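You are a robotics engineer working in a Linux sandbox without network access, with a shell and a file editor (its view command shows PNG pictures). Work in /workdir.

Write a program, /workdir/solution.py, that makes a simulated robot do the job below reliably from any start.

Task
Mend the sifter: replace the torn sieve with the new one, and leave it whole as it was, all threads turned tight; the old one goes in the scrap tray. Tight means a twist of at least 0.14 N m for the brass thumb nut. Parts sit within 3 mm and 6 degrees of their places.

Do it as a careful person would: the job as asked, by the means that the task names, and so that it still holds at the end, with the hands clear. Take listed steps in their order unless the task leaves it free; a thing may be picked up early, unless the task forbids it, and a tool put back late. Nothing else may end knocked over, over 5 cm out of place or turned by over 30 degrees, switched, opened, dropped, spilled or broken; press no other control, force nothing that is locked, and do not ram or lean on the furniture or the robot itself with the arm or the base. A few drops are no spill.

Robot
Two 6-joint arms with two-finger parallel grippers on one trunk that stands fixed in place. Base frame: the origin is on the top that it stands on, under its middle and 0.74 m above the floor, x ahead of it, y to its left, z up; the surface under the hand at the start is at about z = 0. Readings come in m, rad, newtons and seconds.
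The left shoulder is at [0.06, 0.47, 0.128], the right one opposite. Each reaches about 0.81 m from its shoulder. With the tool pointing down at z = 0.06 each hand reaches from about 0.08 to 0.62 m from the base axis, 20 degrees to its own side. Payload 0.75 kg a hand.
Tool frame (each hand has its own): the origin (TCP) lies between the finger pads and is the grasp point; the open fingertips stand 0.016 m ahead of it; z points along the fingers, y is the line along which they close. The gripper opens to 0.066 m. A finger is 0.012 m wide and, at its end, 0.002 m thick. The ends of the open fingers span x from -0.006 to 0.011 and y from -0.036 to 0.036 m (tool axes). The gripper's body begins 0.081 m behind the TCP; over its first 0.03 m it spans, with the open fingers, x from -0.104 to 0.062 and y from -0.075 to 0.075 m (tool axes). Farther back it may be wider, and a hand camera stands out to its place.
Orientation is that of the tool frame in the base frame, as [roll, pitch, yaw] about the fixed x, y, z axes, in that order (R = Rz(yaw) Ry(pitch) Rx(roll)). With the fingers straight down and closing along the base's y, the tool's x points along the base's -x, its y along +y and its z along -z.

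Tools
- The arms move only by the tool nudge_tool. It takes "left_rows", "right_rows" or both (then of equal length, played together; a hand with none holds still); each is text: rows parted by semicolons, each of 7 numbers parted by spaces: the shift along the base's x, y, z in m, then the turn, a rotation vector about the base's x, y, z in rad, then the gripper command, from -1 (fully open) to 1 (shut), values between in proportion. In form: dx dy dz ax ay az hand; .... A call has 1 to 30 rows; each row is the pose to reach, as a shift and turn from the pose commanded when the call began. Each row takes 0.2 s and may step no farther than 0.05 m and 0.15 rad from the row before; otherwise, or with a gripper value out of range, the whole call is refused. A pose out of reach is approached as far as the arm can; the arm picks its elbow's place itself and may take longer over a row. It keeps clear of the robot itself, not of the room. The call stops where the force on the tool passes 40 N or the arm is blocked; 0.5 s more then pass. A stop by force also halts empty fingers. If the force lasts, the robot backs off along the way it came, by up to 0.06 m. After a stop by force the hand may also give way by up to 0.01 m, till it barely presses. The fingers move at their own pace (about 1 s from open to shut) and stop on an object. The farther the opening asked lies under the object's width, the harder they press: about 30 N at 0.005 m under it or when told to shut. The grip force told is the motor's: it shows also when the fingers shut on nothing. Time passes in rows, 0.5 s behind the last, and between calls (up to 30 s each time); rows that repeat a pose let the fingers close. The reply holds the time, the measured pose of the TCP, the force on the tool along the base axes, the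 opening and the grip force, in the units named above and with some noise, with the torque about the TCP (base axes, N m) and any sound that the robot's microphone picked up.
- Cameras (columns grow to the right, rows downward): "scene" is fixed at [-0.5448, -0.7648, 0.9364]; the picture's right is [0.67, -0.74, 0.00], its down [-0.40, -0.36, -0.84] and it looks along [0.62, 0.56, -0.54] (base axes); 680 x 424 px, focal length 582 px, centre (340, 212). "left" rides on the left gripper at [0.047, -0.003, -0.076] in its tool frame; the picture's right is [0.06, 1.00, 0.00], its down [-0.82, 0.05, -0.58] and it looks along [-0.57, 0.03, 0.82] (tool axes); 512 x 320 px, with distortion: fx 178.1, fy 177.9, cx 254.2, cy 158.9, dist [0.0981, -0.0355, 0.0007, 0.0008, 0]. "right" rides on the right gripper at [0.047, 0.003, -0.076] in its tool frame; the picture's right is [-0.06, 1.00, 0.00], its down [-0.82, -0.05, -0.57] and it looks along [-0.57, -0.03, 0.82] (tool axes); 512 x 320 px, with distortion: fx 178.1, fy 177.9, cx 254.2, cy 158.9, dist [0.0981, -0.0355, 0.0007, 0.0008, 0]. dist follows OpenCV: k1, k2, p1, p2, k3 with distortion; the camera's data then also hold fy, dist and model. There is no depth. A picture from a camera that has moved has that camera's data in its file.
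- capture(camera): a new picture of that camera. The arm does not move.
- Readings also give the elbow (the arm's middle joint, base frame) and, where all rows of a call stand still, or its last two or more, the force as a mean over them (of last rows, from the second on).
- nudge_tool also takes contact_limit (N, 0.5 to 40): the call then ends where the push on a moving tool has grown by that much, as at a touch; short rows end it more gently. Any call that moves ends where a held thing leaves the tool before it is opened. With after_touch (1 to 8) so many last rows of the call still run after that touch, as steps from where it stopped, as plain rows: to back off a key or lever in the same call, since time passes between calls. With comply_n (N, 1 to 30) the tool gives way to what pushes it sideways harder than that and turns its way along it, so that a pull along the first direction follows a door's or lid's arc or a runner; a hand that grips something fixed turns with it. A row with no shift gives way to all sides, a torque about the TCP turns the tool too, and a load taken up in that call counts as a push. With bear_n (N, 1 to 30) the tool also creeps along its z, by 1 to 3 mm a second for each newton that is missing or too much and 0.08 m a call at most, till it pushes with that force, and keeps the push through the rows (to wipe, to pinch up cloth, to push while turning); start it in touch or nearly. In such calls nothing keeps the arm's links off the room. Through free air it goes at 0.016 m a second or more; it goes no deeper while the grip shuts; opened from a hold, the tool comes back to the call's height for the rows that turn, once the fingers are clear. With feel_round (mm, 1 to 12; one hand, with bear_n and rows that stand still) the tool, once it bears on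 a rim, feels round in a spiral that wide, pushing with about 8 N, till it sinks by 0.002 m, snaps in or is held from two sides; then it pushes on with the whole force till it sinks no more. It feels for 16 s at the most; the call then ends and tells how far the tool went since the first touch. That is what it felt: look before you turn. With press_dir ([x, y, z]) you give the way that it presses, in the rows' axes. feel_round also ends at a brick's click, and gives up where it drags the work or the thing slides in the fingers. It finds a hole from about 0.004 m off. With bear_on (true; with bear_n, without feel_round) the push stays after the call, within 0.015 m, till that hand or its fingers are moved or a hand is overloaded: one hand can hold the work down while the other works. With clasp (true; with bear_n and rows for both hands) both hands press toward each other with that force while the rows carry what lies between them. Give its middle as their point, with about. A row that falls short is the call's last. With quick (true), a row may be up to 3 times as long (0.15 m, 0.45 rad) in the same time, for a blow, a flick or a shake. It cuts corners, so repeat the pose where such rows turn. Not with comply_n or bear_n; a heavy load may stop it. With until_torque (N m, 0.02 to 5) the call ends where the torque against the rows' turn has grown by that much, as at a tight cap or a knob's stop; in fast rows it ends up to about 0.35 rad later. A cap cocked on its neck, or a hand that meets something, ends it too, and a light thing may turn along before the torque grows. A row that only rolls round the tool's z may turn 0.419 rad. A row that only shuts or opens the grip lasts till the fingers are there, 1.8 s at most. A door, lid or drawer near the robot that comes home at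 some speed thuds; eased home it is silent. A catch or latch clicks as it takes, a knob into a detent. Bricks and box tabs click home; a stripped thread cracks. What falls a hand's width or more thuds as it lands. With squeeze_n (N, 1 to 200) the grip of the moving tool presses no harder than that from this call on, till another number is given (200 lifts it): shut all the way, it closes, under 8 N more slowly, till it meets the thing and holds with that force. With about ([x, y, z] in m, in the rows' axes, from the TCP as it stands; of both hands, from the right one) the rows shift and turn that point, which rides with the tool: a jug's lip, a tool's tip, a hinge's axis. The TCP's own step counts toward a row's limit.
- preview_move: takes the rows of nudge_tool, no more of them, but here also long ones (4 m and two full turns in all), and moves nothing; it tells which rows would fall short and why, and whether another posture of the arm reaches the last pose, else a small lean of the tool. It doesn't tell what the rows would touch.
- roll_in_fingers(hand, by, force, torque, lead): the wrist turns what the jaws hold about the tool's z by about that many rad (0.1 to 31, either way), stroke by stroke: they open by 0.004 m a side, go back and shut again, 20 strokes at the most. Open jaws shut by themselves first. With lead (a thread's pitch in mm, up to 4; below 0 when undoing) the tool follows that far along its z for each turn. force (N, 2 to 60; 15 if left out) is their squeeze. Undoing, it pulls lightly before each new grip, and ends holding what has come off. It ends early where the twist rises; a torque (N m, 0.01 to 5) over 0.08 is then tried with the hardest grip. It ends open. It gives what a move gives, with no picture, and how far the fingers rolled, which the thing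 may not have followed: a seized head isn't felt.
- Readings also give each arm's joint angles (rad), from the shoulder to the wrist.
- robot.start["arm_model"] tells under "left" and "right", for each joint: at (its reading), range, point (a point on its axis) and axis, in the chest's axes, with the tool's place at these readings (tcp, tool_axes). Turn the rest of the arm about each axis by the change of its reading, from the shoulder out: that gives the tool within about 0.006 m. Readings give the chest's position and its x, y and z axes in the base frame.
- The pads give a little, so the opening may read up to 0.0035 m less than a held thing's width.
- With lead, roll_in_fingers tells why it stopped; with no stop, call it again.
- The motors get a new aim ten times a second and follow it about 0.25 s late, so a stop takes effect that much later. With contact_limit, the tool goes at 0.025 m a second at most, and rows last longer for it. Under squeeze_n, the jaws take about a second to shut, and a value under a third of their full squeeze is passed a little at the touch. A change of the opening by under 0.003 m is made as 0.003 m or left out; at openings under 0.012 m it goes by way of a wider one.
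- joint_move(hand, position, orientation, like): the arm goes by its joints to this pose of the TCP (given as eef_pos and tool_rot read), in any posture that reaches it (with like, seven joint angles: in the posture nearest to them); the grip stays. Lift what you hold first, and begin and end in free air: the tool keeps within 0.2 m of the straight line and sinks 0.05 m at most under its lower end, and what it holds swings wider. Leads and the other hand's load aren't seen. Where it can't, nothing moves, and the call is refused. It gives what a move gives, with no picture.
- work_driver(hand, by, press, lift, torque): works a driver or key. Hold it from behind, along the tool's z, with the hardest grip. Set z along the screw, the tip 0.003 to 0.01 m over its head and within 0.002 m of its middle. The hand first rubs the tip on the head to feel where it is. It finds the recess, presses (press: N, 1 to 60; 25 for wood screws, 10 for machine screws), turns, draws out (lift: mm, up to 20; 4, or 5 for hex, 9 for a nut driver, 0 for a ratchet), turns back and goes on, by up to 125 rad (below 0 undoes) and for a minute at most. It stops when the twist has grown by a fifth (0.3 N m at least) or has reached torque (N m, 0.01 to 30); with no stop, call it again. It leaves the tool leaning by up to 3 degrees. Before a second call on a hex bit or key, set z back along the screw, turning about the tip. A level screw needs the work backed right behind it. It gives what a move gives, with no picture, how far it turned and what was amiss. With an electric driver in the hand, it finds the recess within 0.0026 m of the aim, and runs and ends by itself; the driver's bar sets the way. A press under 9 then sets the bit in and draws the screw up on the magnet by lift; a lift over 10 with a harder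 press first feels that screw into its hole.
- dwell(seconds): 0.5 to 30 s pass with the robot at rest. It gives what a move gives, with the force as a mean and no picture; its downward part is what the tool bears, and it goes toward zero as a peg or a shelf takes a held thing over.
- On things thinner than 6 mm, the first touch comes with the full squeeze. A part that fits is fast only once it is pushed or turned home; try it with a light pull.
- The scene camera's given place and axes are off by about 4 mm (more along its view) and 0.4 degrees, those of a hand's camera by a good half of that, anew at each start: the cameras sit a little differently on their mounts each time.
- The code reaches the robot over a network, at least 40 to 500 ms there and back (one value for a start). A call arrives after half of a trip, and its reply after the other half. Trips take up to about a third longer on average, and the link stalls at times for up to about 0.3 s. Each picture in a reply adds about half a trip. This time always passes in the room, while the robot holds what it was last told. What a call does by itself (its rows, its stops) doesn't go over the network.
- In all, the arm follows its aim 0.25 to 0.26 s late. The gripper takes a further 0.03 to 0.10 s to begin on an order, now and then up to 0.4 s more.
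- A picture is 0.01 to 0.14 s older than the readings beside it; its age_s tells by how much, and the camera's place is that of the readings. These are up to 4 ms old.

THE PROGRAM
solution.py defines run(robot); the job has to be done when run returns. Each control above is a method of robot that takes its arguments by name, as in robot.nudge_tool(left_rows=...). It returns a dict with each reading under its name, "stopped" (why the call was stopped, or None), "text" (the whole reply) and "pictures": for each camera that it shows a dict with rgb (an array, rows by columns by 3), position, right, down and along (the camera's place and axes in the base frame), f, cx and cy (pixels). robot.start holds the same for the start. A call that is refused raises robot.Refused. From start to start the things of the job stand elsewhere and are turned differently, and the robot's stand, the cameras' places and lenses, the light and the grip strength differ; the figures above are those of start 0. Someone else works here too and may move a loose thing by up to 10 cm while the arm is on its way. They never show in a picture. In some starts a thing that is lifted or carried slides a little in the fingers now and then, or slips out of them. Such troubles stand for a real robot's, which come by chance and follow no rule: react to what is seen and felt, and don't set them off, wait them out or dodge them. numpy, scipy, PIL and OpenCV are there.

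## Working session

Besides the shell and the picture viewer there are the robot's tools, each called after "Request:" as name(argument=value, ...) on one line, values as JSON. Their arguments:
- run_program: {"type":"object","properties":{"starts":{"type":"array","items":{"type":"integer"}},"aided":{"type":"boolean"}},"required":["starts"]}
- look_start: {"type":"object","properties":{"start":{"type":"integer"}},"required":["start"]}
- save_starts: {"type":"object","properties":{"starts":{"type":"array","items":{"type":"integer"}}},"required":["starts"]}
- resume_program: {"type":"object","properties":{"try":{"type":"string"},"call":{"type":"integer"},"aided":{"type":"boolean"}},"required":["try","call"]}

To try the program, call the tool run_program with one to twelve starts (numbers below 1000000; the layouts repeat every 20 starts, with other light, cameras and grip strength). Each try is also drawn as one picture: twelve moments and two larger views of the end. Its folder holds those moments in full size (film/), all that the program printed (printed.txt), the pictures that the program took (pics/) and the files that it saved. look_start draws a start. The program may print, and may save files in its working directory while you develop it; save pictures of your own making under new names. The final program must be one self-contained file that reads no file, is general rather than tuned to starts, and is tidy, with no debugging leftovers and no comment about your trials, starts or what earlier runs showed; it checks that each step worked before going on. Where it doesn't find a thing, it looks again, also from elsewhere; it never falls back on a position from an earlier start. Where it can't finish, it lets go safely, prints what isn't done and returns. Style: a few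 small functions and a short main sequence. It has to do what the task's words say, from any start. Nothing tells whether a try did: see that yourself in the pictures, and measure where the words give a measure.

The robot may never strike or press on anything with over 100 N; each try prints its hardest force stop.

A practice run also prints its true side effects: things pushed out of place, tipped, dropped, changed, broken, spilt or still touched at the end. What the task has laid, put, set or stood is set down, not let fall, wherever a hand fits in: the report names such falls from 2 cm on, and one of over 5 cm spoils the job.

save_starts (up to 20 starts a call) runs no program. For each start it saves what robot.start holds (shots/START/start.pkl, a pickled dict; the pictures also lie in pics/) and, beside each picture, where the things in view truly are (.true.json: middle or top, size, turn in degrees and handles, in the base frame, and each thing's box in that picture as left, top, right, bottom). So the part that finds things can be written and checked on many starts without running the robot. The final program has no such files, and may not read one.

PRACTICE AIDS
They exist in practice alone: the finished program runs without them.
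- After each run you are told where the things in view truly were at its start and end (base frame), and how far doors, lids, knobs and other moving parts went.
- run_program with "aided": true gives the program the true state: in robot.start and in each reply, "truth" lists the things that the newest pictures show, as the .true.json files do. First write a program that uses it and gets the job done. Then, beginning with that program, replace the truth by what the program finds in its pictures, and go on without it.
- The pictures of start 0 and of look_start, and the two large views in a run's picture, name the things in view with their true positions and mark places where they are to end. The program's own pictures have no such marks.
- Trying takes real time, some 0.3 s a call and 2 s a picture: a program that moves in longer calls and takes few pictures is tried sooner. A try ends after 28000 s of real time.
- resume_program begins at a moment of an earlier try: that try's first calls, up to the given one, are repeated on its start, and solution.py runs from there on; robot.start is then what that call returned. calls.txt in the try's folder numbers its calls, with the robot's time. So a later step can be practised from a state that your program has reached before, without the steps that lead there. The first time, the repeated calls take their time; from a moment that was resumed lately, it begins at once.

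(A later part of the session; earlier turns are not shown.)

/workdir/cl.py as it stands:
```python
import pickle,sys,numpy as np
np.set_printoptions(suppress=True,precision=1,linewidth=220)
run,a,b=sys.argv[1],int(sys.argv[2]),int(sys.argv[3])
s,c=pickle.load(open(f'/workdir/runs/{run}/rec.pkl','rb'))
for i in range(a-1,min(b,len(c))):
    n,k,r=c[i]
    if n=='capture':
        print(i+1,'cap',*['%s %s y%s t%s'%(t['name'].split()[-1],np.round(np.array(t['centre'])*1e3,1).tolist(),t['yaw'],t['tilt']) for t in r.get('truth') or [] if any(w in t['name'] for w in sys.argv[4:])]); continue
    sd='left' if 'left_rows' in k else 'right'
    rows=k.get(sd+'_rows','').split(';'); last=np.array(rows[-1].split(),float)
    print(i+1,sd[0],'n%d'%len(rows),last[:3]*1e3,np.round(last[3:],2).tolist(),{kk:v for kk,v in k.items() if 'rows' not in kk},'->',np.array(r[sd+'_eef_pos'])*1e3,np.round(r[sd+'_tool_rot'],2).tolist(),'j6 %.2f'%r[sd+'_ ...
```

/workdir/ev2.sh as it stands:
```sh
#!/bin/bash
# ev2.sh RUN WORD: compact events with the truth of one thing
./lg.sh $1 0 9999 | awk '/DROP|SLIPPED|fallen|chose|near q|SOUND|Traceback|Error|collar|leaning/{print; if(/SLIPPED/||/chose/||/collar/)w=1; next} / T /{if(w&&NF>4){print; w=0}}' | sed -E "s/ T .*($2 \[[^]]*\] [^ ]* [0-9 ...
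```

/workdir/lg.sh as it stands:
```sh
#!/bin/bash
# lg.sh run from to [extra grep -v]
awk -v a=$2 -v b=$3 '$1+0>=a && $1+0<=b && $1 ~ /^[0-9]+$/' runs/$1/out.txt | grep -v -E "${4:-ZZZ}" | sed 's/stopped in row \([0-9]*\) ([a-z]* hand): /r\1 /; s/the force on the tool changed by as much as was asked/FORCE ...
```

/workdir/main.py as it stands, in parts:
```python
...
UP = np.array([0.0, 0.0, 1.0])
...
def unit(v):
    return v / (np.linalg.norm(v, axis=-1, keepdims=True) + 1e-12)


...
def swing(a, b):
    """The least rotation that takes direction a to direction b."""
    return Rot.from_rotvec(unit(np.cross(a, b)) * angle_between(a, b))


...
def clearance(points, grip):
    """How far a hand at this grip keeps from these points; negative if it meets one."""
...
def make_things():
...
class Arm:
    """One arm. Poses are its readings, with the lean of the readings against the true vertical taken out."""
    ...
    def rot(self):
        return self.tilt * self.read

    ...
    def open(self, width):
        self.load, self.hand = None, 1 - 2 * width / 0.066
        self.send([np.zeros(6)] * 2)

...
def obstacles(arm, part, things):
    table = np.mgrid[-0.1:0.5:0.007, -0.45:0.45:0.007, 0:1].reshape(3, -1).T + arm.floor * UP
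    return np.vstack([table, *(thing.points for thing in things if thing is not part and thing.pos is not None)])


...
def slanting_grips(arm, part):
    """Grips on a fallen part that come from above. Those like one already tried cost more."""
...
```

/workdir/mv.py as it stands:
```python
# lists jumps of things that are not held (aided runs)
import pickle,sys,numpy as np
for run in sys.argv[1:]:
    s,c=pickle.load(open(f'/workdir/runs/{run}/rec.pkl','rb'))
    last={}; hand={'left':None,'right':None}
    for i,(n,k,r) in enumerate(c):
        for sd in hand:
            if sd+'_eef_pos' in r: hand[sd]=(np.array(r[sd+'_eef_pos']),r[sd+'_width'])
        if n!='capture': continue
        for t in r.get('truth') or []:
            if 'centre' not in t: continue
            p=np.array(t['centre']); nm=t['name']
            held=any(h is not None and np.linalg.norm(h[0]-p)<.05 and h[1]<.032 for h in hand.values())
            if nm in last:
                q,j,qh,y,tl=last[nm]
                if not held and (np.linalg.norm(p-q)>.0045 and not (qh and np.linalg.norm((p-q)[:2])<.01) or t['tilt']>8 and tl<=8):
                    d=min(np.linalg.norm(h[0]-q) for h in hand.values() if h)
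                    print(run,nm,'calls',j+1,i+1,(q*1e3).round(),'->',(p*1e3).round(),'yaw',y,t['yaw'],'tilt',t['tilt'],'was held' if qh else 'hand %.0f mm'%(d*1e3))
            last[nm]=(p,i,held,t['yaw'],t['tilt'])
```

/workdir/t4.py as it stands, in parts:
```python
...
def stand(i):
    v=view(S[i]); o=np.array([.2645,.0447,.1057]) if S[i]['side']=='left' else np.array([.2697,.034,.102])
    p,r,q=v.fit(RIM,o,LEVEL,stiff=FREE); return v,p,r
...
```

```bash
cd /workdir && cat crop.py | head -40; ./lg.sh 026_start36 105 135 | cut -c1-200; ./lg.sh 026_start36 320 340 | cut -c1-220
```

```text
# crop.py cols half RUN:call:word.. : crops round a thing
import pickle,sys,cv2,numpy as np,mont
ims=[]; C={}; h=int(sys.argv[2])
for a in sys.argv[3:]:
    run,i,w=a.split(':')
    if run not in C: C[run]=pickle.load(open(f'/workdir/runs/{run}/rec.pkl','rb'))[1]
    r=C[run][int(i)-1][2]; p=list(r['pictures'].values())[0]; t=[t for c in C[run][:int(i)] for t in (c[2].get('truth') or [] if isinstance(c[2],dict) else []) if w in t['name']][-1]
    import main; x,y=np.clip(main.View(p,np.array(p['position']),np.array([p['right'],p['down'],p['along']]).T).project(np.array(t['centre'])),0,[511,319]).astype(int)
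    im=np.pad((255*(np.asarray(p['rgb'])[...,::-1]/255)**.8).astype(np.uint8),((h,h),(h,h),(0,0)))[y:y+2*h,x:x+2*h]
    im=cv2.resize(im,(300,300),interpolation=cv2.INTER_CUBIC); cv2.putText(im,a[4:]+' t%s'%t['tilt'],(2,292),0,0.5,(0,255,0),1); ims.append(im)
mont.montage(ims,int(sys.argv[1]),'/workdir/tmp/a.png')
105 185 undo 6 rise 5.7 w 0.0272 [-0.02, 0.05, -0.1] [1.1, 3.1, -0.6]
107 189 wobble [2.56 8.31 -0.15] 5.2
108 189 T new [334, 214, 20] 14.0 0 sweeper [315, -8, 104] -90.0 0 nut [315, -10, 137] 170.0 0 torn [315, -10, 84] -90.0 0
108 189 measure sifter q 1.00 [317.64 -11.15 102.55] [0. 0. 0.]
108 189 on post? thumb nut q 0.94 s 0.50 [0.37 -0.43 6.51] 0.0
114 196 trimmed [0.54 0.45 4.56]
116 202 undo 7 rise 6.5 w 0.0255 [0.05, -0.01, -0.04] [1.5, 2.6, -0.3]
118 207 wobble [-1.2 3.63 -0.13] 5.2
119 207 T new [334, 214, 20] 14.0 0 sweeper [315, -8, 104] -90.0 0 nut [274, -48, 81] 49.0 54 torn [315, -10, 84] -90.0 0
119 207 measure sifter q 1.00 [317.94 -11.3 102.55] [0. 0. 0.]
119 207 on post? thumb nut q 0.40 s 0.50 [0.4 0.86 0.57] 0.0
119 207 SLIPPED thumb nut [319.1 -11.8 148.2]
125 220 T new [334, 214, 20] 14.0 0 sweeper [315, -8, 104] -90.0 0 nut [274, -48, 81] 49.0 54 torn [315, -10, 84] -90.0 0
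125 220 glimpse sifter s 0.97 [317.94 -15.3 102.73] 0
125 220 measure sifter q 0.97 [318.44 -12.19 102.47] [-0.11 0.01 0. ]
125 220 level right [318.46 -12.04 102.47] [2.21 1.43 -0. ]
126 220 T new [334, 214, 20] 14.0 0 sweeper [315, -8, 104] -90.0 0 nut [274, -48, 81] 49.0 54 torn [315, -10, 84] -90.0 0
126 220 on post? thumb nut q 0.40 s 0.26 [-0.17 -3.73 11.32] -0.0
128 222 T new [334, 214, 20] 14.0 0 sweeper [315, -8, 104] -90.0 0 nut [274, -48, 81] 49.0 54 torn [315, -10, 84] -90.0 0
128 222 glimpse sifter s 0.97 [318.46 -12.04 102.47] 0
128 222 measure sifter q 0.95 [318.38 -11.73 102.53] [-0.05 -0.02 0. ]
128 222 level right [318.35 -11.66 102.53] [2.26 1.45 -0. ]
129 222 T new [334, 214, 20] 14.0 0 sweeper [315, -8, 104] -90.0 0 nut [274, -48, 81] 49.0 54 torn [315, -10, 84] -90.0 0
129 222 on post? thumb nut q 0.44 s 0.50 [0.24 1.19 -8.92] -0.0
131 224 T new [334, 214, 20] 14.0 0 sweeper [315, -8, 104] -90.0 0 nut [274, -48, 81] 49.0 54 torn [315, -10, 84] -90.0 0
131 224 glimpse thumb nut s 0.03 [190.35 2.34 11.93] 0
133 226 T new [334, 214, 20] 14.0 0 sweeper [315, -8, 104] -90.0 0 nut [274, -48, 81] 49.0 54 torn [315, -10, 84] -90.0 0
133 226 glimpse thumb nut s 0.31 [232.35 -147.66 11.93] 0
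135 229 T new [334, 214, 20] 14.0 0 sweeper [315, -8, 104] -90.0 0 nut [274, -48, 81] 49.0 54 torn [315, -10, 84] -90.0 0
135 229 glimpse thumb nut s 0.01 [398.35 128.34 11.93] 0
326 516 chose 0.79 clear -2.3 [284.05 -45.25 91.37] z [-0.1 -0.24 -0.97] x [-0.94 -0.29 0.17] 0.04
332 535 T new [334, 214, 20] 14.0 0 sweeper [85, -133, 34] -91.0 0 nut [274, -48, 81] 50.0 53 torn [315, -10, 84] -90.0 0
332 535 near q 0.90 [-0.52 -1.32 0.05] axis [0.8 0.38 0.47] shift [0.13 0.19 -0.9 ]
334 538 trimmed [-0.47 0.5 -0.03]
335 540 SLIPPED thumb nut [286.2 -43. 102. ]
340 548 T new [334, 214, 20] 14.0 0 sweeper [85, -133, 34] -91.0 0 nut [274, -49, 81] 51.0 53 torn [315, -10, 84] -90.0 0
340 548 glimpse sifter s 1.18 [318.27 -11.81 102.7 ] 0
```

```bash
cd /workdir && ./lg.sh 026_start36 40 120 | grep -E "undo|trimmed|wobble|on post|stopped|SOUND" | cut -c1-160; python3 cl.py 026_start36 100 120 nut | cut -c1-260
```

```text
 40 78 on post? thumb nut q 0.77 s 0.50 [0.12 -0.26 0.66] -0.0
 43 82 trimmed [0.98 0.41 -1.41]
 45 86 wobble [0.87 -12.95 0.53] 3.1
 46 86 on post? thumb nut q 0.88 s 0.50 [0.28 -0.55 0.77] 0.0
 49 90 trimmed [-0.45 0.51 -1.48]
 51 94 undo 0 rise 0.8 w 0.0251 [0.3, 0.12, -0.09] [-0.8, 2.8, 0.7]
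 53 99 wobble [6.97 7.78 -0.11] 5.2
 54 99 on post? thumb nut q 0.92 s 0.50 [0.31 -0.57 1.29] 0.0
 58 104 trimmed [-0.16 -0.85 -1.47]
 60 109 undo 1 rise 1.3 w 0.0256 [0.12, 0.1, -0.08] [3.0, 3.8, -0.5]
 62 114 wobble [1.33 4.66 -0.07] 5.2
 63 114 on post? thumb nut q 0.94 s 0.50 [0.33 -0.53 2.22] -0.0
 67 118 trimmed [0.32 0.58 2.22]
 69 124 undo 2 rise 2.2 w 0.0253 [0.0, -0.08, -0.06] [-0.7, -0.6, 0.1]
 71 129 wobble [2.4 2.97 -0.07] 5.2
 72 129 on post? thumb nut q 0.95 s 0.50 [0.35 -0.55 3.03] 0.0
 77 135 trimmed [0.02 -0.31 -0.28]
 79 141 undo 3 rise 3.0 w 0.0255 [0.15, 0.03, -0.09] [-5.2, -7.5, 1.1]
 81 146 wobble [7.62 6.02 0. ] 5.2
 82 146 on post? thumb nut q 0.95 s 0.50 [0.35 -0.44 4.02] 0.0
 84 149 trimmed [0.74 -0.06 1.46]
 86 154 undo 4 rise 4.0 w 0.0274 [-0.13, -0.03, -0.04] [-0.3, 0.2, 0.2]
 88 159 wobble [3.93 -1.64 0.12] 5.2
 89 159 on post? thumb nut q 0.97 s 0.50 [0.35 -0.55 4.77] -0.0
 95 166 trimmed [-0.57 -0.08 -3.3 ]
 97 171 undo 5 rise 4.8 w 0.0253 [0.07, 0.02, -0.08] [0.3, -0.7, 3.1]
 99 176 wobble [2.13 1.69 0.01] 5.2
100 176 on post? thumb nut q 0.95 s 0.50 [0.34 -0.43 5.71] 0.0
103 179 trimmed [0.06 -0.04 -1.05]
105 185 undo 6 rise 5.7 w 0.0272 [-0.02, 0.05, -0.1] [1.1, 3.1, -0.6]
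107 189 wobble [2.56 8.31 -0.15] 5.2
108 189 on post? thumb nut q 0.94 s 0.50 [0.37 -0.43 6.51] 0.0
114 196 trimmed [0.54 0.45 4.56]
116 202 undo 7 rise 6.5 w 0.0255 [0.05, -0.01, -0.04] [1.5, 2.6, -0.3]
118 207 wobble [-1.2 3.63 -0.13] 5.2
119 207 on post? thumb nut q 0.40 s 0.50 [0.4 0.86 0.57] 0.0
100 cap nut [315.0, -10.0, 137.0] y-128.0 t0
101 r n2 [-0.3 -4.4  6.3] [0.01, 0.01, -0.01, -0.27] {} -> [315.9 -11.9 148.1] [3.12, 0.04, 1.62] j6 2.60 w42.4 [1.6, 5.0, 0.7] 
102 r n2 [2.7 2.5 5. ] [0.02, -0.01, 0.01, -0.27] {} -> [316.1 -10.9 149. ] [3.12, 0.04, 1.62] j6 2.60 w42.4 [0.2, 1.0, -2.0] 
103 r n2 [ 1.6 -0.2  0.8] [0.0, -0.0, 0.01, -0.27] {} -> [317.6 -11.1 150.9] [3.12, 0.04, 1.62] j6 2.59 w42.4 [-0.1, 1.2, -1.9] 
104 r n2 [0. 0. 0.] [0.0, 0.0, 0.0, 1.0] {'squeeze_n': 18} -> [318.2 -11.  151.9] [3.12, 0.03, 1.62] j6 2.58 w27.2 [1.7, 5.8, -0.6] 
105 r n13 [0. 0. 0.] [-0.26, -0.06, 5.19, 1.0] {'until_torque': 0.2} -> [319.4 -11.5 153.3] [3.1, -0.01, 0.53] j6 -2.60 w27.2 [1.1, 3.1, -0.6] 
106 r n2 [0. 0. 0.] [0.0, 0.0, 0.0, -0.27] {} -> [320.2 -11.9 153.6] [3.1, -0.01, 0.54] j6 -2.62 w42.2 [1.0, 0.7, -1.7] 
107 r n13 [0. 0. 0.] [0.26, 0.06, -5.21, -0.27] {} -> [320.8 -11.  155.4] [3.11, 0.02, 1.63] j6 2.58 w42.2 [2.7, 3.4, 1.3] 
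108 cap nut [315.0, -10.0, 137.0] y170.0 t0
109 r n2 [ -6.5  -0.1 -18.4] [-0.04, 0.02, 0.0, -0.27] {} -> [316.2 -13.6 149.8] [3.12, 0.04, 1.61] j6 2.60 w42.2 [-1.3, -1.5, -0.8] 
110 r n2 [2.4 4.2 4. ] [0.02, -0.01, 0.02, -0.27] {} -> [315.6  -9.9 151. ] [3.12, 0.04, 1.63] j6 2.59 w42.2 [-2.5, -4.7, -1.2] 
111 r n2 [ 5.5 -3.1 -0.5] [-0.01, -0.01, -0.0, -0.27] {} -> [318.4  -9.4 150.6] [3.11, 0.04, 1.63] j6 2.59 w42.2 [-3.7, -4.8, -1.2] 
112 r n2 [-1.5 -3.1  6.6] [0.01, -0.0, 0.0, -0.27] {} -> [319.  -11.2 145.5] [3.12, 0.04, 1.62] j6 2.58 w42.2 [2.4, 6.2, 2.0] 
113 r n2 [-2.3 -0.3 -0. ] [-0.0, 0.01, 0.0, -0.27] {} -> [318.  -12.2 145.9] [3.13, 0.05, 1.62] j6 2.58 w42.2 [2.2, 5.1, -0.2] 
114 r n2 [ 0.1  1.5 -0.1] [0.01, -0.0, 0.0, -0.27] {} -> [317.1 -11.6 145.9] [3.13, 0.04, 1.62] j6 2.58 w42.2 [1.7, 4.9, 0.2] 
115 r n2 [0. 0. 0.] [0.0, 0.0, 0.0, 1.0] {'squeeze_n': 18} -> [318.6 -13.  146.2] [3.13, 0.04, 1.63] j6 2.58 w25.8 [0.9, 1.0, 0.1] 
116 r n13 [0. 0. 0.] [-0.16, -0.0, 5.2, 1.0] {'until_torque': 0.2} -> [318.3 -12.  151.1] [3.11, 0.0, 0.54] j6 -2.61 w25.5 [1.5, 2.6, -0.3] 
117 r n2 [0. 0. 0.] [0.0, 0.0, 0.0, -0.27] {} -> [319.  -12.6 151.4] [3.1, 0.0, 0.54] j6 -2.62 w42.4 [0.5, 0.5, -0.3] 
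118 r n13 [0. 0. 0.] [0.16, 0.0, -5.22, -0.27] {} -> [319.1 -11.8 148.2] [3.13, 0.03, 1.62] j6 2.58 w42.4 [2.3, 5.4, 1.4] 
119 cap nut [274.0, -48.0, 81.0] y49.0 t54
120 r n2 [0. 0. 0.] [0.0, 0.0, 0.0, -0.52] {} -> [319.1 -12.  148.2] [3.13, 0.03, 1.62] j6 2.59 w50.3 [-1.1, -2.3, -1.3] 
```

```bash
cd /workdir && python3 cl.py 026_start36 326 337 nut | cut -c1-260; python3 cl.py 026_start36 232 238 nut | cut -c1-260;  python3 crop.py 4 70 026_start36:332:nut 026_start36:237:nut 026_start36:309:nut 026_start36:944:nut 026_start36:414:nut 026_start36:636:nut 026_start36:305:nut 026_start36:303:nut
```

```text
232 r n3 [ 0.   0.  50.7] [0.0, -0.0, 0.01, -0.52] {} -> [278.6 -37.7 222.7] [-3.12, -0.04, -1.57] j6 -0.46 w50.2 [-2.9, -5.5, -3.0] 
233 r n21 [-53.  -71.9   5.7] [-0.24, -1.07, 1.9, -0.52] {} -> [ 225.6 -108.3  230.1] [-2.75, -0.86, 0.33] j6 -1.81 w50.2 [-0.1, 2.7, 0.0] 
234 r n5 [  -0.2    2.4 -110.1] [0.01, -0.03, -0.02, -0.52] {} -> [ 228.7 -107.7  125.9] [-2.74, -0.89, 0.31] j6 -0.92 w50.2 [-0.4, -0.2, 2.2] 
235 r n2 [0. 0. 0.] [0.0, 0.0, 0.0, -0.27] {} -> [ 227.9 -107.7  124.8] [-2.74, -0.9, 0.31] j6 -0.90 w42.4 [0.0, 0.3, 0.1] 
236 r n5 [ 26.   31.8 -19.3] [0.02, 0.0, -0.01, -0.27] {'contact_limit': 20} -> [249.5 -79.4 100.8] [-2.74, -0.89, 0.31] j6 -0.70 w42.4 [-0.8, -2.2, 1.3] 
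237 cap nut [274.0, -48.0, 81.0] y50.0 t53
238 r n2 [0. 0. 0.] [0.0, 0.0, 0.0, -0.52] {} -> [250.3 -79.4 101. ] [-2.74, -0.89, 0.31] j6 -0.70 w50.3 [-0.2, -2.2, 0.7] Traceback (most recent call last):
  File "/workdir/cl.py", line 11, in <module>
    print(i+1,sd[0],'n%d'%len(rows),last[:3]*1e3,np.round(last[3:],2).tolist(),{kk:v for kk,v in k.items() if 'rows' not in kk},'->',np.array(r[sd+'_eef_pos'])*1e3,np.round(r[sd+'_tool_rot'],2).tolist(),'j6 %.2f'%r[sd+'_joint angles'][6],'w%.1f'%(r[sd+'_width']*1e3),r[sd+'_wrist_force'],(r['stopped'] or '')[:60])
                                                                                                                                              ~^^^^^^^^^^^^^^^
KeyError: 'right_eef_pos'
```

View /workdir/tmp/a.png

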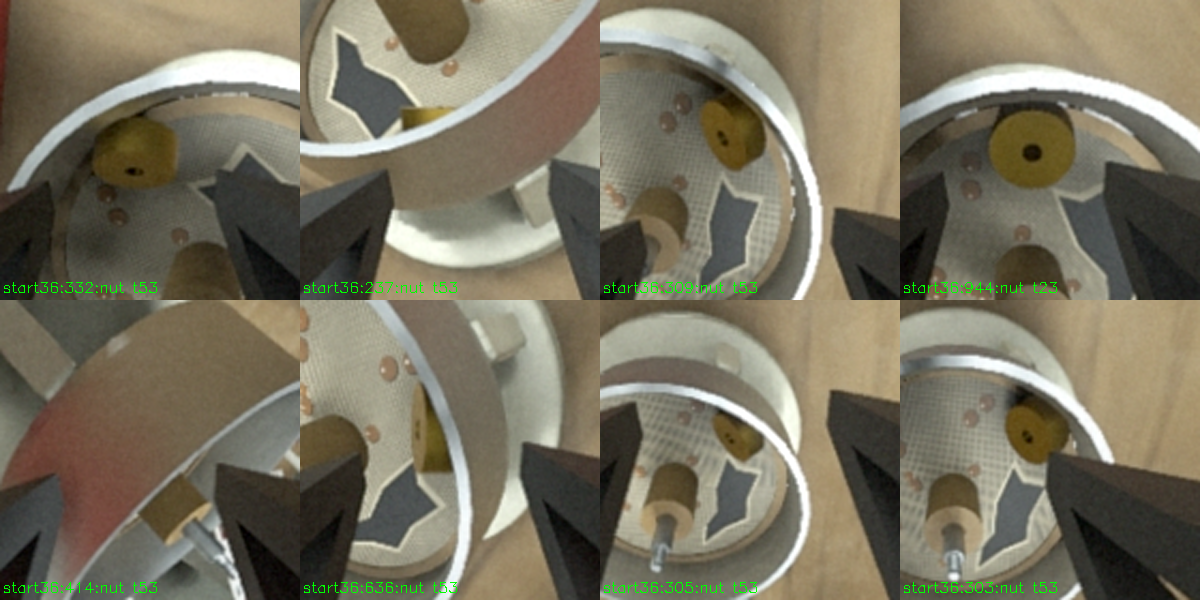

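```bash
cd /workdir && cat > tmp/rank.py <<'E'
import pickle, sys, numpy as np, importlib
import main
from main import *
np.set_printoptions(precision=2, suppress=True)
main.log = lambda *a: None
start, calls = pickle.load(open('runs/026_start36/rec.pkl','rb'))[:2]
class R: pass
r = R(); r.start = start
arm = Arm(r, 'right'); arm.floor = -0.002
th = make_things(); th.stand.pos = np.array([318.3,-11.7,102.6])/1e3
th.torn.pos = None
for pos, ax in (([283.84,-47.17,82.76],[.8,.38,.47]), ([275.34,-51.41,75.85],[-.8,-.42,-.43])):
    nut = th.nut; nut.pos = np.array(pos)/1e3; nut.rot = swing(UP, unit(np.array(ax)))
    pts = obstacles(arm, nut, th)
    gs = [(g, clearance(pts, g)) for g in slanting_grips(arm, nut)]
    print(len(gs))
    for g, c in sorted(gs, key=lambda gc: -gc[1])[:8]: print(' clear %.1f cost %.2f' % (c*1e3, g.cost), g.pos*1e3, 'z', g.rot.apply(UP), 'y', g.rot.apply([0,1,0]), g.opening)
    print()
    for g, c in sorted(gs, key=lambda gc: .004*gc[0].cost - min(gc[1], .008) - 3*min(gc[1], 0))[:8]: print(' clear %.1f cost %.2f' % (c*1e3, g.cost), g.pos*1e3, 'z', g.rot.apply(UP), 'y', g.rot.apply([0,1,0]), g.opening)
E
python3 tmp/rank.py
```

```text
453
 clear 0.9 cost 1.02 [279.86 -43.03  92.16] z [-0.23 -0.5  -0.83] y [ 0.12 -0.86  0.49] 0.04
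 clear 0.4 cost 1.03 [278.66 -43.2   91.77] z [-0.13 -0.5  -0.85] y [ 0.12 -0.86  0.49] 0.04
 clear -0.4 cost 1.00 [280.22 -44.79  91.92] z [-0.25 -0.39 -0.89] y [ 0.24 -0.91  0.33] 0.04
 clear -0.7 cost 1.05 [277.47 -43.43  91.22] z [-0.03 -0.49 -0.87] y [ 0.12 -0.86  0.49] 0.04
 clear -0.8 cost 1.08 [278.52 -41.46  92.14] z [-0.12 -0.62 -0.77] y [ 0.   -0.78  0.62] 0.04
 clear -1.0 cost 1.08 [283.34 -42.01  91.22] z [-0.02 -0.59 -0.81] y [-0.04  0.81 -0.59] 0.04
 clear -1.0 cost 0.95 [284.61 -43.28  90.22] z [-0.14 -0.47 -0.87] y [-0.16  0.88 -0.44] 0.04
 clear -1.2 cost 0.95 [283.48 -43.26  90.66] z [-0.04 -0.46 -0.89] y [-0.16  0.88 -0.44] 0.04

 clear 0.9 cost 1.02 [279.86 -43.03  92.16] z [-0.23 -0.5  -0.83] y [ 0.12 -0.86  0.49] 0.04
 clear 0.4 cost 1.03 [278.66 -43.2   91.77] z [-0.13 -0.5  -0.85] y [ 0.12 -0.86  0.49] 0.04
 clear -0.4 cost 1.00 [280.22 -44.79  91.92] z [-0.25 -0.39 -0.89] y [ 0.24 -0.91  0.33] 0.04
 clear -0.7 cost 1.05 [277.47 -43.43  91.22] z [-0.03 -0.49 -0.87] y [ 0.12 -0.86  0.49] 0.04
 clear -0.8 cost 1.08 [278.52 -41.46  92.14] z [-0.12 -0.62 -0.77] y [ 0.   -0.78  0.62] 0.04
 clear -1.0 cost 0.95 [284.61 -43.28  90.22] z [-0.14 -0.47 -0.87] y [-0.16  0.88 -0.44] 0.04
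 clear -1.0 cost 1.08 [283.34 -42.01  91.22] z [-0.02 -0.59 -0.81] y [-0.04  0.81 -0.59] 0.04
 clear -1.2 cost 0.95 [283.48 -43.26  90.66] z [-0.04 -0.46 -0.89] y [-0.16  0.88 -0.44] 0.04
383
 clear 0.2 cost 4.10 [283.18 -42.28  88.88] z [-0.09 -0.6  -0.79] y [-0.1   0.8  -0.59] 0.04
 clear 0.1 cost 4.59 [280.28 -44.91  89.09] z [-0.33 -0.42 -0.85] y [ 0.29 -0.9   0.33] 0.04
 clear 0.0 cost 4.15 [284.79 -44.44  87.4 ] z [-0.25 -0.37 -0.9 ] y [-0.32  0.9  -0.28] 0.04
 clear -0.1 cost 4.32 [279.12 -45.23  89.27] z [-0.24 -0.4  -0.88] y [ 0.29 -0.9   0.33] 0.04
 clear -0.3 cost 3.88 [283.76 -44.61  88.02] z [-0.16 -0.34 -0.93] y [-0.32  0.9  -0.28] 0.04
 clear -0.7 cost 4.60 [280.93 -46.62  89.55] z [-0.37 -0.31 -0.88] y [ 0.39 -0.91  0.16] 0.04
 clear -0.8 cost 3.61 [282.69 -44.83  88.54] z [-0.06 -0.32 -0.95] y [-0.32  0.9  -0.28] 0.04
 clear -0.9 cost 4.35 [278.64 -43.44  89.87] z [-0.2  -0.52 -0.83] y [ 0.18 -0.85  0.49] 0.04

 clear 0.2 cost 4.10 [283.18 -42.28  88.88] z [-0.09 -0.6  -0.79] y [-0.1   0.8  -0.59] 0.04
 clear 0.0 cost 4.15 [284.79 -44.44  87.4 ] z [-0.25 -0.37 -0.9 ] y [-0.32  0.9  -0.28] 0.04
 clear -0.3 cost 3.88 [283.76 -44.61  88.02] z [-0.16 -0.34 -0.93] y [-0.32  0.9  -0.28] 0.04
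 clear -0.8 cost 3.61 [282.69 -44.83  88.54] z [-0.06 -0.32 -0.95] y [-0.32  0.9  -0.28] 0.04
 clear -0.1 cost 4.32 [279.12 -45.23  89.27] z [-0.24 -0.4  -0.88] y [ 0.29 -0.9   0.33] 0.04
 clear 0.1 cost 4.59 [280.28 -44.91  89.09] z [-0.33 -0.42 -0.85] y [ 0.29 -0.9   0.33] 0.04
 clear -1.3 cost 3.80 [284.26 -45.84  88.28] z [-0.21 -0.21 -0.96] y [-0.42  0.9  -0.11] 0.04
 clear -1.0 cost 4.10 [277.45 -43.69  89.49] z [-0.11 -0.51 -0.85] y [ 0.18 -0.85  0.49] 0.04
```

```bash
cd /workdir && ./ev2.sh 026_start31 sweeper | head -50; echo; ./ev2.sh 026_start17 sweeper | head -40; echo; ./ev2.sh 026_start35 sweeper | head; python3 mv.py 026_start35
```

```text
278 454 chose 0.00 clear 3.9 [90.98 -137.94 59.98] z [0. 0.2 -0.98] 0.042
284 462 T sweeper [95, -142, 34] -93.0 0
287 469 SOUND heard: thud
287 469 DROP sweeper 0.362
288 471 SLIPPED sweeper [314. -3.9 223.8]
292 476 T sweeper [76, 28, 24] -90.0 136
342 605 fallen sweeper q 0.37 [85.36 29.39 10.58] axis [0.72 0.14 -0.68]
350 624 fallen sweeper q 0.82 [82.99 27.99 4.97] axis [0.66 0.12 -0.74]
358 642 fallen sweeper q 0.88 [85.66 36.58 7.78] axis [0.71 0.1 -0.7 ]
396 642 chose 2.76 clear -5.3 [86.05 34.58 22.07] z [-0.61 0.11 -0.79] 0.04
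402 675 near q 0.56 [-0.15 -4.72 -0.49] axis [0.71 0.1 -0.7 ] shift [0. 0. 0.]
407 683 SLIPPED sweeper [89.5 31.2 30. ]
412 696 T sweeper [80, 35, 24] -90.0 136
472 864 fallen sweeper q 0.33 [89.67 35.73 15.45] axis [0.71 0.17 -0.68]
480 883 fallen sweeper q 0.76 [82.78 50.02 5.81] axis [0.71 0.11 -0.7 ]
488 902 fallen sweeper q 0.91 [90.05 43.31 7.64] axis [0.71 0.11 -0.69]
554 902 chose 3.76 clear -5.3 [90.4 41.01 21.9 ] z [-0.6 0.13 -0.79] 0.04
560 940 near q 0.55 [-0.39 -4.47 -0.35] axis [0.71 0.11 -0.69] shift [0. 0. 0.]
571 958 chose 1.96 clear 16.4 [73.93 -140.26 76.47] z [0.86 0.1 -0.5 ] 0.05
582 980 T sweeper [95, -141, 34] -74.0 0
587 991 chose 0.00 clear 3.9 [92.38 -134.84 59.98] z [-0.07 0.19 -0.98] 0.042
591 997 T sweeper [94, -140, 34] -74.0 0
629 1047 chose 0.00 clear 5.7 [60.35 -237.16 21.69] z [-0. 0.1 -1. ] 0.042
635 1055 T sweeper [315, -8, 104] -90.0 0

217 332 SLIPPED new sieve [255.6 248.5 96.6]
221 337 T sweeper [94, 143, 34] -94.0 0
230 354 SLIPPED new sieve [253.3 252.1 153.9]
285 423 chose 0.00 clear 2.7 [89.64 136.81 61.66] z [0. 0. -1.] 0.042
289 428 T sweeper [94, 145, 34] -94.0 0
292 434 SOUND heard: thud
292 434 DROP sweeper 0.352
293 437 SLIPPED sweeper [266. 33.9 237.8]
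297 442 T sweeper [210, 75, 104] -92.0 0
331 507 fallen sweeper q 0.36 [206.33 75.42 126.52] axis [-0.02 0.04 1. ]
339 526 fallen sweeper q 0.61 [206.16 70.03 126.69] axis [0.01 0.04 1. ]
347 544 fallen sweeper q 0.43 [206.64 71.46 125.46] axis [-0. 0.02 1. ]
348 544 chose 0.32 clear 4.1 [207.32 65.47 129.7 ] z [-0.03 0.27 -0.96] 0.04
352 562 near q 0.70 [-0.5 -1.89 0.05] axis [-0. 0.02 1. ] shift [-0.75 -3.56 -0.65]
357 572 SLIPPED sweeper [209.4 65.7 203.4]
361 576 T sweeper [200, 85, 102] -105.0 41
417 680 fallen sweeper q 0.73 [187.81 88.87 118.57] axis [-0.44 0.49 0.76]
425 697 fallen sweeper q 0.63 [189.99 91.16 118.42] axis [-0.38 0.52 0.76]
426 697 chose 0.50 clear 4.8 [188.4 84.8 124.43] z [0.37 0.05 -0.93] 0.04
432 718 T sweeper [200, 85, 101] -104.0 40
432 718 near q 0.71 [-0.78 3.9 -1.6 ] axis [-0.38 0.52 0.76] shift [-0. -0. 0.]
440 730 chose 0.01 clear 13.5 [89.69 131.21 59.33] z [-0.03 0.56 -0.83] 0.05
450 745 T sweeper [94, 142, 34] -97.0 0
455 755 chose 0.00 clear 2.7 [90.32 135.05 61.54] z [0. -0. -1.] 0.042
459 760 T sweeper [94, 143, 34] -97.0 0
489 796 chose 0.00 clear 4.5 [60.69 235.33 23.12] z [0. 0. -1.] 0.042
493 801 T sweeper [265, 42, 104] -90.0 1
494 803 SLIPPED nut [61.7 241.2 82.9]
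504 819 collar 0.000
506 820 collar 0.004
508 822 collar 0.006
509 822 chose 0.00 clear 4.1 [61.87 243.75 22.74] z [0. -0. -1.] 0.042

161 284 SOUND heard: thud
161 284 DROP sweeper 0.393
162 286 SLIPPED sweeper [88.4 -138.5 105.2]
167 293 T sweeper [27, -179, 34] -47.0 0
293 518 chose 0.00 clear 4.1 [38.66 -186.53 55.93] z [-0. -0. -1.] 0.042
298 526 T sweeper [27, -178, 34] -47.0 0
338 580 chose 0.00 clear 5.9 [61.09 -235.87 19.17] z [-0. 0. -1.] 0.042
343 587 T sweeper [265, -58, 104] -91.0 0
026_start35 yellow sweeper calls 159 167 [267. -58. 209.] -> [  27. -179.   34.] yaw -90.0 -47.0 tilt 0 was held
```

```bash
cd /workdir && python3 - <<'E'
import pickle, numpy as np
start, calls = pickle.load(open('runs/026_start35/rec.pkl','rb'))[:2]
last=None
for i,c in enumerate(calls):
    r=c[2]
    if isinstance(r,dict):
        for t in r.get('truth') or []:
            if 'stand' in t['name']:
                cur=(tuple(np.round(np.array(t['centre'])*1e3)), t.get('turn', t.get('yaw')))
                if cur!=last: print(i+1, cur, [k for k in t]); last=cur
E
./lg.sh 026_start35 335 460 | grep -E "screw|stopped|lowered|felt|STEP|SOUND" | cut -c1-170
```

```text
1 ((np.float64(265.0), np.float64(-60.0), np.float64(68.0)), -90.0) ['name', 'centre', 'size', 'yaw', 'tilt', 'foot_top_z']
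423 ((np.float64(268.0), np.float64(-62.0), np.float64(68.0)), -93.0) ['name', 'centre', 'size', 'yaw', 'tilt', 'foot_top_z']
357 606 lowered 8 [-0.38 0.9 -0.05] [0.5, 0.7, 0.7]
363 612 lowered 8 [0.71 -0.5 0.42] [-0.6, -0.7, 6.0]
381 638 screw 0 False False wound 2.62 w 0.0258 [-0.03, 0.04, 0.08] [3.0, 5.1, -0.1]
387 652 screw 1 False False wound 2.59 w 0.0273 [-0.05, -0.02, 0.05] [1.5, 3.1, 0.3]
395 667 screw 2 False False wound 2.60 w 0.0252 [-0.06, 0.07, 0.07] [1.8, 4.0, -1.7]
406 685 screw 3 False False wound 2.62 w 0.0273 [0.11, 0.13, 0.06] [-0.2, -2.4, -0.3]
417 703 screw 4 False False wound 2.60 w 0.0255 [-0.09, 0.21, 0.12] [-0.2, 0.3, 1.7]
423 720 screw 5 False False wound 2.59 w 0.0255 [0.0, 0.15, 0.08] [4.6, 7.7, -2.3]
430 739 screw 6 False False wound 2.60 w 0.0273 [-0.03, 0.08, 0.09] [-0.6, 0.4, 0.9]
437 753 stopped: r13 the torque grew by the amount asked (meas) [272.6 -69.6 143.6] [0.3, 0.4, 0.3]
437 753 screw 7 True False wound -0.33 w 0.0255 [-0.07, 0.04, -0.26] [0.3, 0.4, 0.3]
442 761 stopped: r4 the torque grew by the amount asked (meas) [271.6 -69.7 143.9] [-0.3, -0.8, 0.1]
442 761 screw 8 False True wound -2.42 w 0.0252 [0.02, -0.06, -0.04] [-0.3, -0.8, 0.1]
```

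```bash
cd /workdir && for s in 17 28 29 30 31 32 33 34 35 36 38 39; do echo "== $s"; grep -E "  screw" runs/026_start$s/out.txt | tail -3 | cut -c1-130; done; python3 - <<'E'
import pickle
start, calls = pickle.load(open('runs/026_start35/rec.pkl','rb'))[:2]
for i in (436,441): print(calls[i][2]['text'])
E
```

```text
== 17
598   959   screw 6 False False wound 2.59 w 0.0255 [-0.04, -0.07, 0.05] [4.1, -6.9, -0.4]
604   971   screw 7 True False wound 0.02 w 0.0274 [0.01, -0.02, -0.16] [0.6, 0.2, -1.1]
613   981   screw 8 False True wound -2.49 w 0.0249 [0.03, -0.05, -0.26] [-0.2, 0.0, -0.8]
== 28
426   600   screw 6 False False wound 2.61 w 0.0252 [0.1, -0.06, 0.07] [2.0, -1.5, 4.0]
435   615   screw 7 True False wound 0.43 w 0.0256 [0.03, 0.05, -0.3] [1.4, -2.1, 1.9]
442   624   screw 8 False True wound -2.44 w 0.0254 [0.0, -0.04, -0.04] [0.3, 0.1, 0.4]
== 29
475   668   screw 6 False False wound 2.61 w 0.0254 [0.11, 0.13, 0.04] [-1.9, 0.4, -0.1]
486   684   screw 7 True False wound -0.58 w 0.0254 [0.07, -0.03, -0.25] [-0.5, -1.3, 0.3]
493   692   screw 8 False True wound -2.52 w 0.0269 [0.0, 0.02, -0.17] [0.3, -0.1, 1.0]
== 30
516   868   screw 6 False False wound 2.61 w 0.0252 [-0.14, -0.09, 0.08] [1.0, 2.8, 3.9]
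524   884   screw 7 True False wound 0.66 w 0.0256 [-0.01, -0.02, -0.17] [-1.4, -3.1, -0.7]
535   898   screw 8 False True wound -2.44 w 0.0248 [-0.06, -0.05, -0.31] [-0.9, 0.4, 0.0]
== 31
725  1200   screw 6 False False wound 2.60 w 0.0254 [0.04, -0.09, 0.06] [0.2, -1.1, 0.0]
731  1212   screw 7 True False wound -1.19 w 0.0273 [0.02, 0.03, -0.12] [-0.4, 0.3, 1.3]
744  1230   screw 8 False True wound -2.18 w 0.0250 [-0.01, -0.01, -0.27] [-0.6, -0.9, 0.2]
== 32
457   750   screw 6 False False wound 2.60 w 0.0270 [0.02, 0.0, 0.07] [2.0, 4.4, 4.5]
464   762   screw 7 True False wound -0.62 w 0.0255 [-0.07, 0.11, -0.29] [2.0, 4.5, 6.4]
469   770   screw 8 False True wound -2.48 w 0.0270 [-0.08, 0.04, -0.23] [1.9, 4.6, 5.4]
== 33
426   616   screw 6 False False wound 2.59 w 0.0255 [-0.04, 0.2, 0.07] [-0.5, -0.3, 4.9]
435   630   screw 7 True False wound -0.32 w 0.0272 [0.08, -0.01, -0.02] [-1.1, -2.5, 0.3]
441   637   screw 8 False True wound -2.48 w 0.0269 [0.0, 0.05, -0.16] [-0.3, 1.5, 0.0]
== 34
474   849   screw 6 False False wound 2.60 w 0.0254 [-0.09, 0.08, 0.11] [2.5, 1.7, 0.0]
483   867   screw 7 True False wound 0.53 w 0.0272 [0.0, 0.04, -0.11] [1.7, 0.9, 2.0]
490   878   screw 8 False True wound -2.47 w 0.0268 [-0.03, -0.05, -0.25] [0.8, 0.2, -0.8]
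== 35
430   739   screw 6 False False wound 2.60 w 0.0273 [-0.03, 0.08, 0.09] [-0.6, 0.4, 0.9]
437   753   screw 7 True False wound -0.33 w 0.0255 [-0.07, 0.04, -0.26] [0.3, 0.4, 0.3]
442   761   screw 8 False True wound -2.42 w 0.0252 [0.02, -0.06, -0.04] [-0.3, -0.8, 0.1]
== 36
1229  2028   screw 6 False False wound 2.61 w 0.0253 [-0.03, 0.21, 0.05] [0.7, 0.9, 0.7]
1236  2042   screw 7 True False wound 0.08 w 0.0256 [-0.06, 0.06, -0.16] [0.4, 2.1, 1.2]
1244  2055   screw 8 False True wound -2.14 w 0.0251 [0.08, -0.09, -0.23] [-2.3, 0.0, -0.8]
== 38
451   720   screw 6 False False wound 2.61 w 0.0253 [-0.1, 0.18, 0.05] [2.8, 5.8, 3.8]
459   734   screw 7 True False wound -0.62 w 0.0256 [-0.04, -0.01, -0.16] [-1.6, -2.8, 0.6]
471   752   screw 8 False True wound -2.05 w 0.0250 [0.06, -0.06, -0.22] [1.1, 0.9, 0.7]
== 39
510   776   screw 6 False False wound 2.62 w 0.0253 [-0.02, -0.13, 0.06] [1.0, 2.7, 0.0]
518   789   screw 7 True False wound -1.10 w 0.0276 [-0.04, 0.01, -0.15] [-0.5, 2.2, 1.9]
523   798   screw 8 False True wound -2.08 w 0.0251 [-0.02, -0.09, -0.31] [-0.2, 0.0, -0.1]
clock: 753.0
left_eef_pos: [0.1996, 0.3032, 0.318]
left_tool_rot: [-3.117, 0.03, -3.138]
left_wrist_force: [-0.1, -0.1, -0.2]
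left_wrist_torque: [-0.02, 0.01, -0.03]
left_width: 0.0504
left_finger_force: 0.0
left_joint angles: [0.88, -0.443, 0.0, 1.7, -0.007, 1.85, 0.88]
left_elbow: [0.012, 0.5281, 0.4251]
right_eef_pos: [0.2726, -0.0696, 0.1436]
right_tool_rot: [-3.11, -0.045, -1.704]
right_wrist_force: [0.3, 0.4, 0.3]
right_wrist_torque: [-0.07, 0.04, -0.26]
right_width: 0.0255
right_finger_force: 14.7
right_joint angles: [1.103, 0.367, 0.0, 1.349, -0.045, 1.459, -0.332]
right_elbow: [0.134, -0.324, 0.3869]
right joints allow a turn about the tool's z of: [3.316, -2.618]
chest position: [0.0, -0.0, 0.1281]
chest axes: [[1.0, 0.0, 0.0], [0.0, 1.0, 0.0], [0.0, 0.0, 1.0]]
stopped in row 13 (right hand): the torque grew by the amount asked; the commanded pose is now the measured one
clock: 761.3
left_eef_pos: [0.1997, 0.3033, 0.318]
left_tool_rot: [-3.117, 0.03, -3.138]
left_wrist_force: [0.1, 1.2, 0.4]
left_wrist_torque: [-0.04, -0.01, -0.01]
left_width: 0.0504
left_finger_force: 0.0
left_joint angles: [0.88, -0.443, 0.0, 1.7, -0.007, 1.85, 0.88]
left_elbow: [0.012, 0.5281, 0.4251]
right_eef_pos: [0.2716, -0.0697, 0.1439]
right_tool_rot: [3.082, -0.002, 0.387]
right_wrist_force: [-0.3, -0.8, 0.1]
right_wrist_torque: [0.02, -0.06, -0.04]
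right_width: 0.0252
right_finger_force: 32.3
right_joint angles: [1.105, 0.367, 0.0, 1.349, -0.045, 1.463, -2.419]
right_elbow: [0.1331, -0.324, 0.3871]
right joints allow a turn about the tool's z of: [5.411, -0.524]
chest position: [0.0, -0.0, 0.1281]
chest axes: [[1.0, 0.0, 0.0], [0.0, 1.0, 0.0], [0.0, 0.0, 1.0]]
stopped in row 4 (right hand): the torque grew by the amount asked; the commanded pose is now the measured one
```

```bash
cd /workdir && cat > tmp/rise.py <<'E'
import pickle, glob, numpy as np
np.set_printoptions(precision=1, suppress=True, linewidth=200)
for d in sorted(glob.glob('runs/02[456]_*')):
    try: start, calls = pickle.load(open(d+'/rec.pkl','rb'))[:2]
    except Exception as e: continue
    out=[]; out2=[]
    for i,c in enumerate(calls):
        if c[0]=='nudge_tool' and 'until_torque' in c[1] and isinstance(c[2],dict):
            sd='left' if 'left_rows' in c[1] else 'right'
            p=calls[i-1][2]
            dz=(c[2][sd+'_eef_pos'][2]-p[sd+'_eef_pos'][2])*1e3
            (out if c[1]['until_torque'] in (1,0.2) else out2).append(dz)
    print(d[5:], np.array(out), np.array(out2))
E
python3 tmp/rise.py
```

```text
024_start0 [0.8 0.8 0.9 0.7 0.8 0.2 0.6 1.2 0. ] [-0.7  0.6 -2.7  5.5 -2.6  7.1  9.9]
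024_start1 [0.7 0.5 0.3 0.7 0.5 0.6 0.6 2.  0.2] [-0.7 -0.7 -0.4 -0.9 -0.8 -0.7 -0.5 -0.3  0.4]
024_start10 [ 0.2  0.3  0.7  0.9  0.5  0.5  0.7 -0.1  1.1] [ 2.7 -0.5 -0.3 -0.2  0.2 -0.9 -0.7 -1.1  0.   0. ]
024_start11 [1.  0.6 0.8 0.8 0.5 1.4 0.2 5.8] []
024_start12 [1.1 0.6 0.  0.2 0.5 1.  0.9 2.6 0.1] [-0.4 -0.7 -0.5 -0.7 -0.8 -0.7 -0.9 -0.4  0. ]
024_start13 [0.5 0.5 0.8 0.4 0.8 0.5 0.9 0.  0.1] [ 0.2 -0.4  0.  -0.1  0.9  0.5 -0.2  1.1  0.2 -0.5  0.  -0.8  1.1 -0.1  1.1 -0.3  0.1 -0.2  1.5 -0.7 -1.   0.   0.8  0.   0.9 -0.3]
024_start14 [ 0.7  0.6  0.5  0.9  0.   0.9  0.3  0.5 -0.4] [-0.6 -0.3 -1.2 -1.1 -0.5 -0.3 -1.3 -0.3  0.1]
024_start15 [0.5 0.8 0.7 0.7 1.2 0.9 0.6 0.4 0.3] [ 0.1 -0.8 -0.8 -0.4 -1.2 -0.6 -0.5 -0.1  0. ]
024_start2 [0.5 0.7 0.8 1.1 0.8 0.4 0.2 3.2 2.1 0.9] []
024_start3 [0.6 0.7 1.  0.4 0.4 0.7 0.9 1.3 0.3] [ 2.3 -0.4 -0.7 -0.4 -0.8  0.  -1.2 -0.6 -0.2  0. ]
024_start8 [0.4 0.8 0.6 0.2 0.7 0.  0.4 0.  0.1] [-0.5  0.  -0.4 -0.3 -0.6 -0.5  0.5  0.2 -0.1]
024_start9 [ 0.3  0.6  1.   0.6  1.7  0.5  0.9  0.8 -0.3] [-1.2 -0.2 -0.7 -0.8 -0.5 -0.7 -0.2 -0.4  0. ]
025_start11 [ 0.5  1.1  0.7  0.4  0.5  1.2 -0.1  0.5] [-0.2  1.1 -0.4 -0.2 -1.  -0.6 -0.6 -0.1  0.3]
025_start13 [0.4 0.6 0.7 0.3 0.8 0.5 0.5 0.4 0.1] [-0.2 -0.6 -1.  -0.4 -1.2  0.1 -0.2 -0.1  0. ]
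025_start16 [ 1.   0.6  0.4  0.8  0.4  0.7  0.9  1.1 -0.1] [ 0.7 -0.3 -0.6 -1.1 -0.9 -1.3 -1.2 -0.2 -0.2]
025_start17 [ 0.4  0.1  0.1  0.1  0.3  0.5 -0.1  0.3 -0.3  0. ] [-0.4 -0.8 -0.5 -0.5 -0.9 -0.7 -0.7 -0.6  0.1]
025_start18 [ 0.1  0.7  1.4  0.9  0.1  1.8 -0.2  1.7  0.1] [ 1.1 -0.2 -0.7 -1.  -1.  -1.  -1.3 -0.8  0.4]
025_start19 [ 0.3  0.7  0.3  0.7  0.2  0.4  0.6  4.5 -0.1] [-0.8 -1.4 -0.9 -0.9 -0.6 -1.   0.8 -0.4  0. ]
025_start2 [0.7 0.3 1.1 0.3 0.5 0.5 0.3 1.4 0.7] [-0.3 -0.6 -1.4 -0.8 -1.1 -1.  -1.7  0.  -0.6  0. ]
025_start20 [ 0.6  0.6  0.8  0.6  0.6  0.4  0.4  0.3 -0.1  0.2] [-0.1 -0.5 -0.6 -0.4 -0.4 -0.8 -0.7 -0.5 -0.3]
025_start4 [0.7 1.  0.1 0.7 0.7 0.5 0.5 0.1 1.2] [-0.2 -0.6  0.5 -0.4 -0.6  0.3  0.  -0.1  0. ]
025_start5 [0.5 0.6 0.8 0.4 0.3 1.  0.2 3.  1.7] [-0.1 -0.6 -0.6  0.  -0.4 -0.6 -1.  -0.2  0. ]
025_start6 [0.3 0.3 0.7 0.6 0.8 0.8 0.6 0.  0.1] [-1.5 -0.3 -0.7  2.6  1.4 -0.7 -0.8 -0.2  0.1]
025_start7 [ 0.6  0.5  1.2  0.7  0.5  0.7  1.1  0.3 -0.3] [-0.3 -0.6 -0.3 -0.9 -0.9  0.8 -0.2 -0.6  0.4]
026_start17 [0.5 0.9 0.1 0.4 0.2 0.3 0.5 0.4 0.1] [ 0.  -0.8 -0.5 -0.6 -0.1 -0.2  0.2 -0.3  0.1]
026_start28 [0.6 0.5 0.3 0.2 0.6 0.8 0.6 0.4 0.6] [-0.6 -0.9 -0.9 -1.1 -0.7 -1.  -1.4 -0.4  0. ]
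026_start29 [ 0.7  0.7  0.1  0.2  0.8  0.   0.5  0.4 -0.7] [-0.6 -0.4 -0.7 -0.6 -1.2 -0.9 -1.2 -0.1  0. ]
026_start30 [0.6 0.9 0.6 0.9 0.8 0.9 0.5 3.7 0.2] [ 0.2  0.8  0.1 -0.3 -1.  -0.7 -1.4 -2.7  0. ]
026_start31 [0.7 0.8 0.9 0.9 0.4 0.4 0.7 0.  3.4] [ 1.4 -0.7 -0.4 -0.8 -0.6 -1.   0.  -0.6  0.1]
026_start32 [0.6 1.  0.7 0.6 0.6 0.8 0.5 0.4 3.1] [ 0.2  0.4  0.9 -0.3  1.4 -0.8 -0.9 -0.1 -0.1]
026_start33 [0.4 0.6 0.4 0.3 0.6 0.3 0.7 1.6 0.4] [ 0.1 -0.3 -0.6 -0.3 -0.5 -1.2 -0.6  0.2  0. ]
026_start34 [0.5 0.8 0.3 1.2 0.6 0.6 0.7 0.2 0.5] [ 0.9  1.4 -1.2 -0.7 -1.  -0.7 -0.9 -1.3  0. ]
026_start35 [0.3 0.5 0.9 0.2 0.8 0.8 0.8 0.3 0. ] [-0.2 -0.2 -0.4 -0.4 -0.5  0.4 -0.6  0.   0. ]
026_start36 [ 0.8  0.7  0.1 -0.1  0.9  0.   1.4  4.9] [ 2.8 -0.5  0.1 -0.4 -0.9 -0.7 -1.3  2.4  0.2]
026_start38 [0.2 0.5 0.9 0.3 0.7 0.2 0.5 0.5 0. ] [-1.7 -0.8 -0.3 -0.9 -1.2  0.3  0.2  0.6  0.2]
026_start39 [0.4 0.7 0.4 0.7 0.6 0.6 0.5 0.7 0.2] [ 0.1 -0.3 -1.7 -0.5 -0.6 -0.5 -0.5 -0.2  0.1]
```

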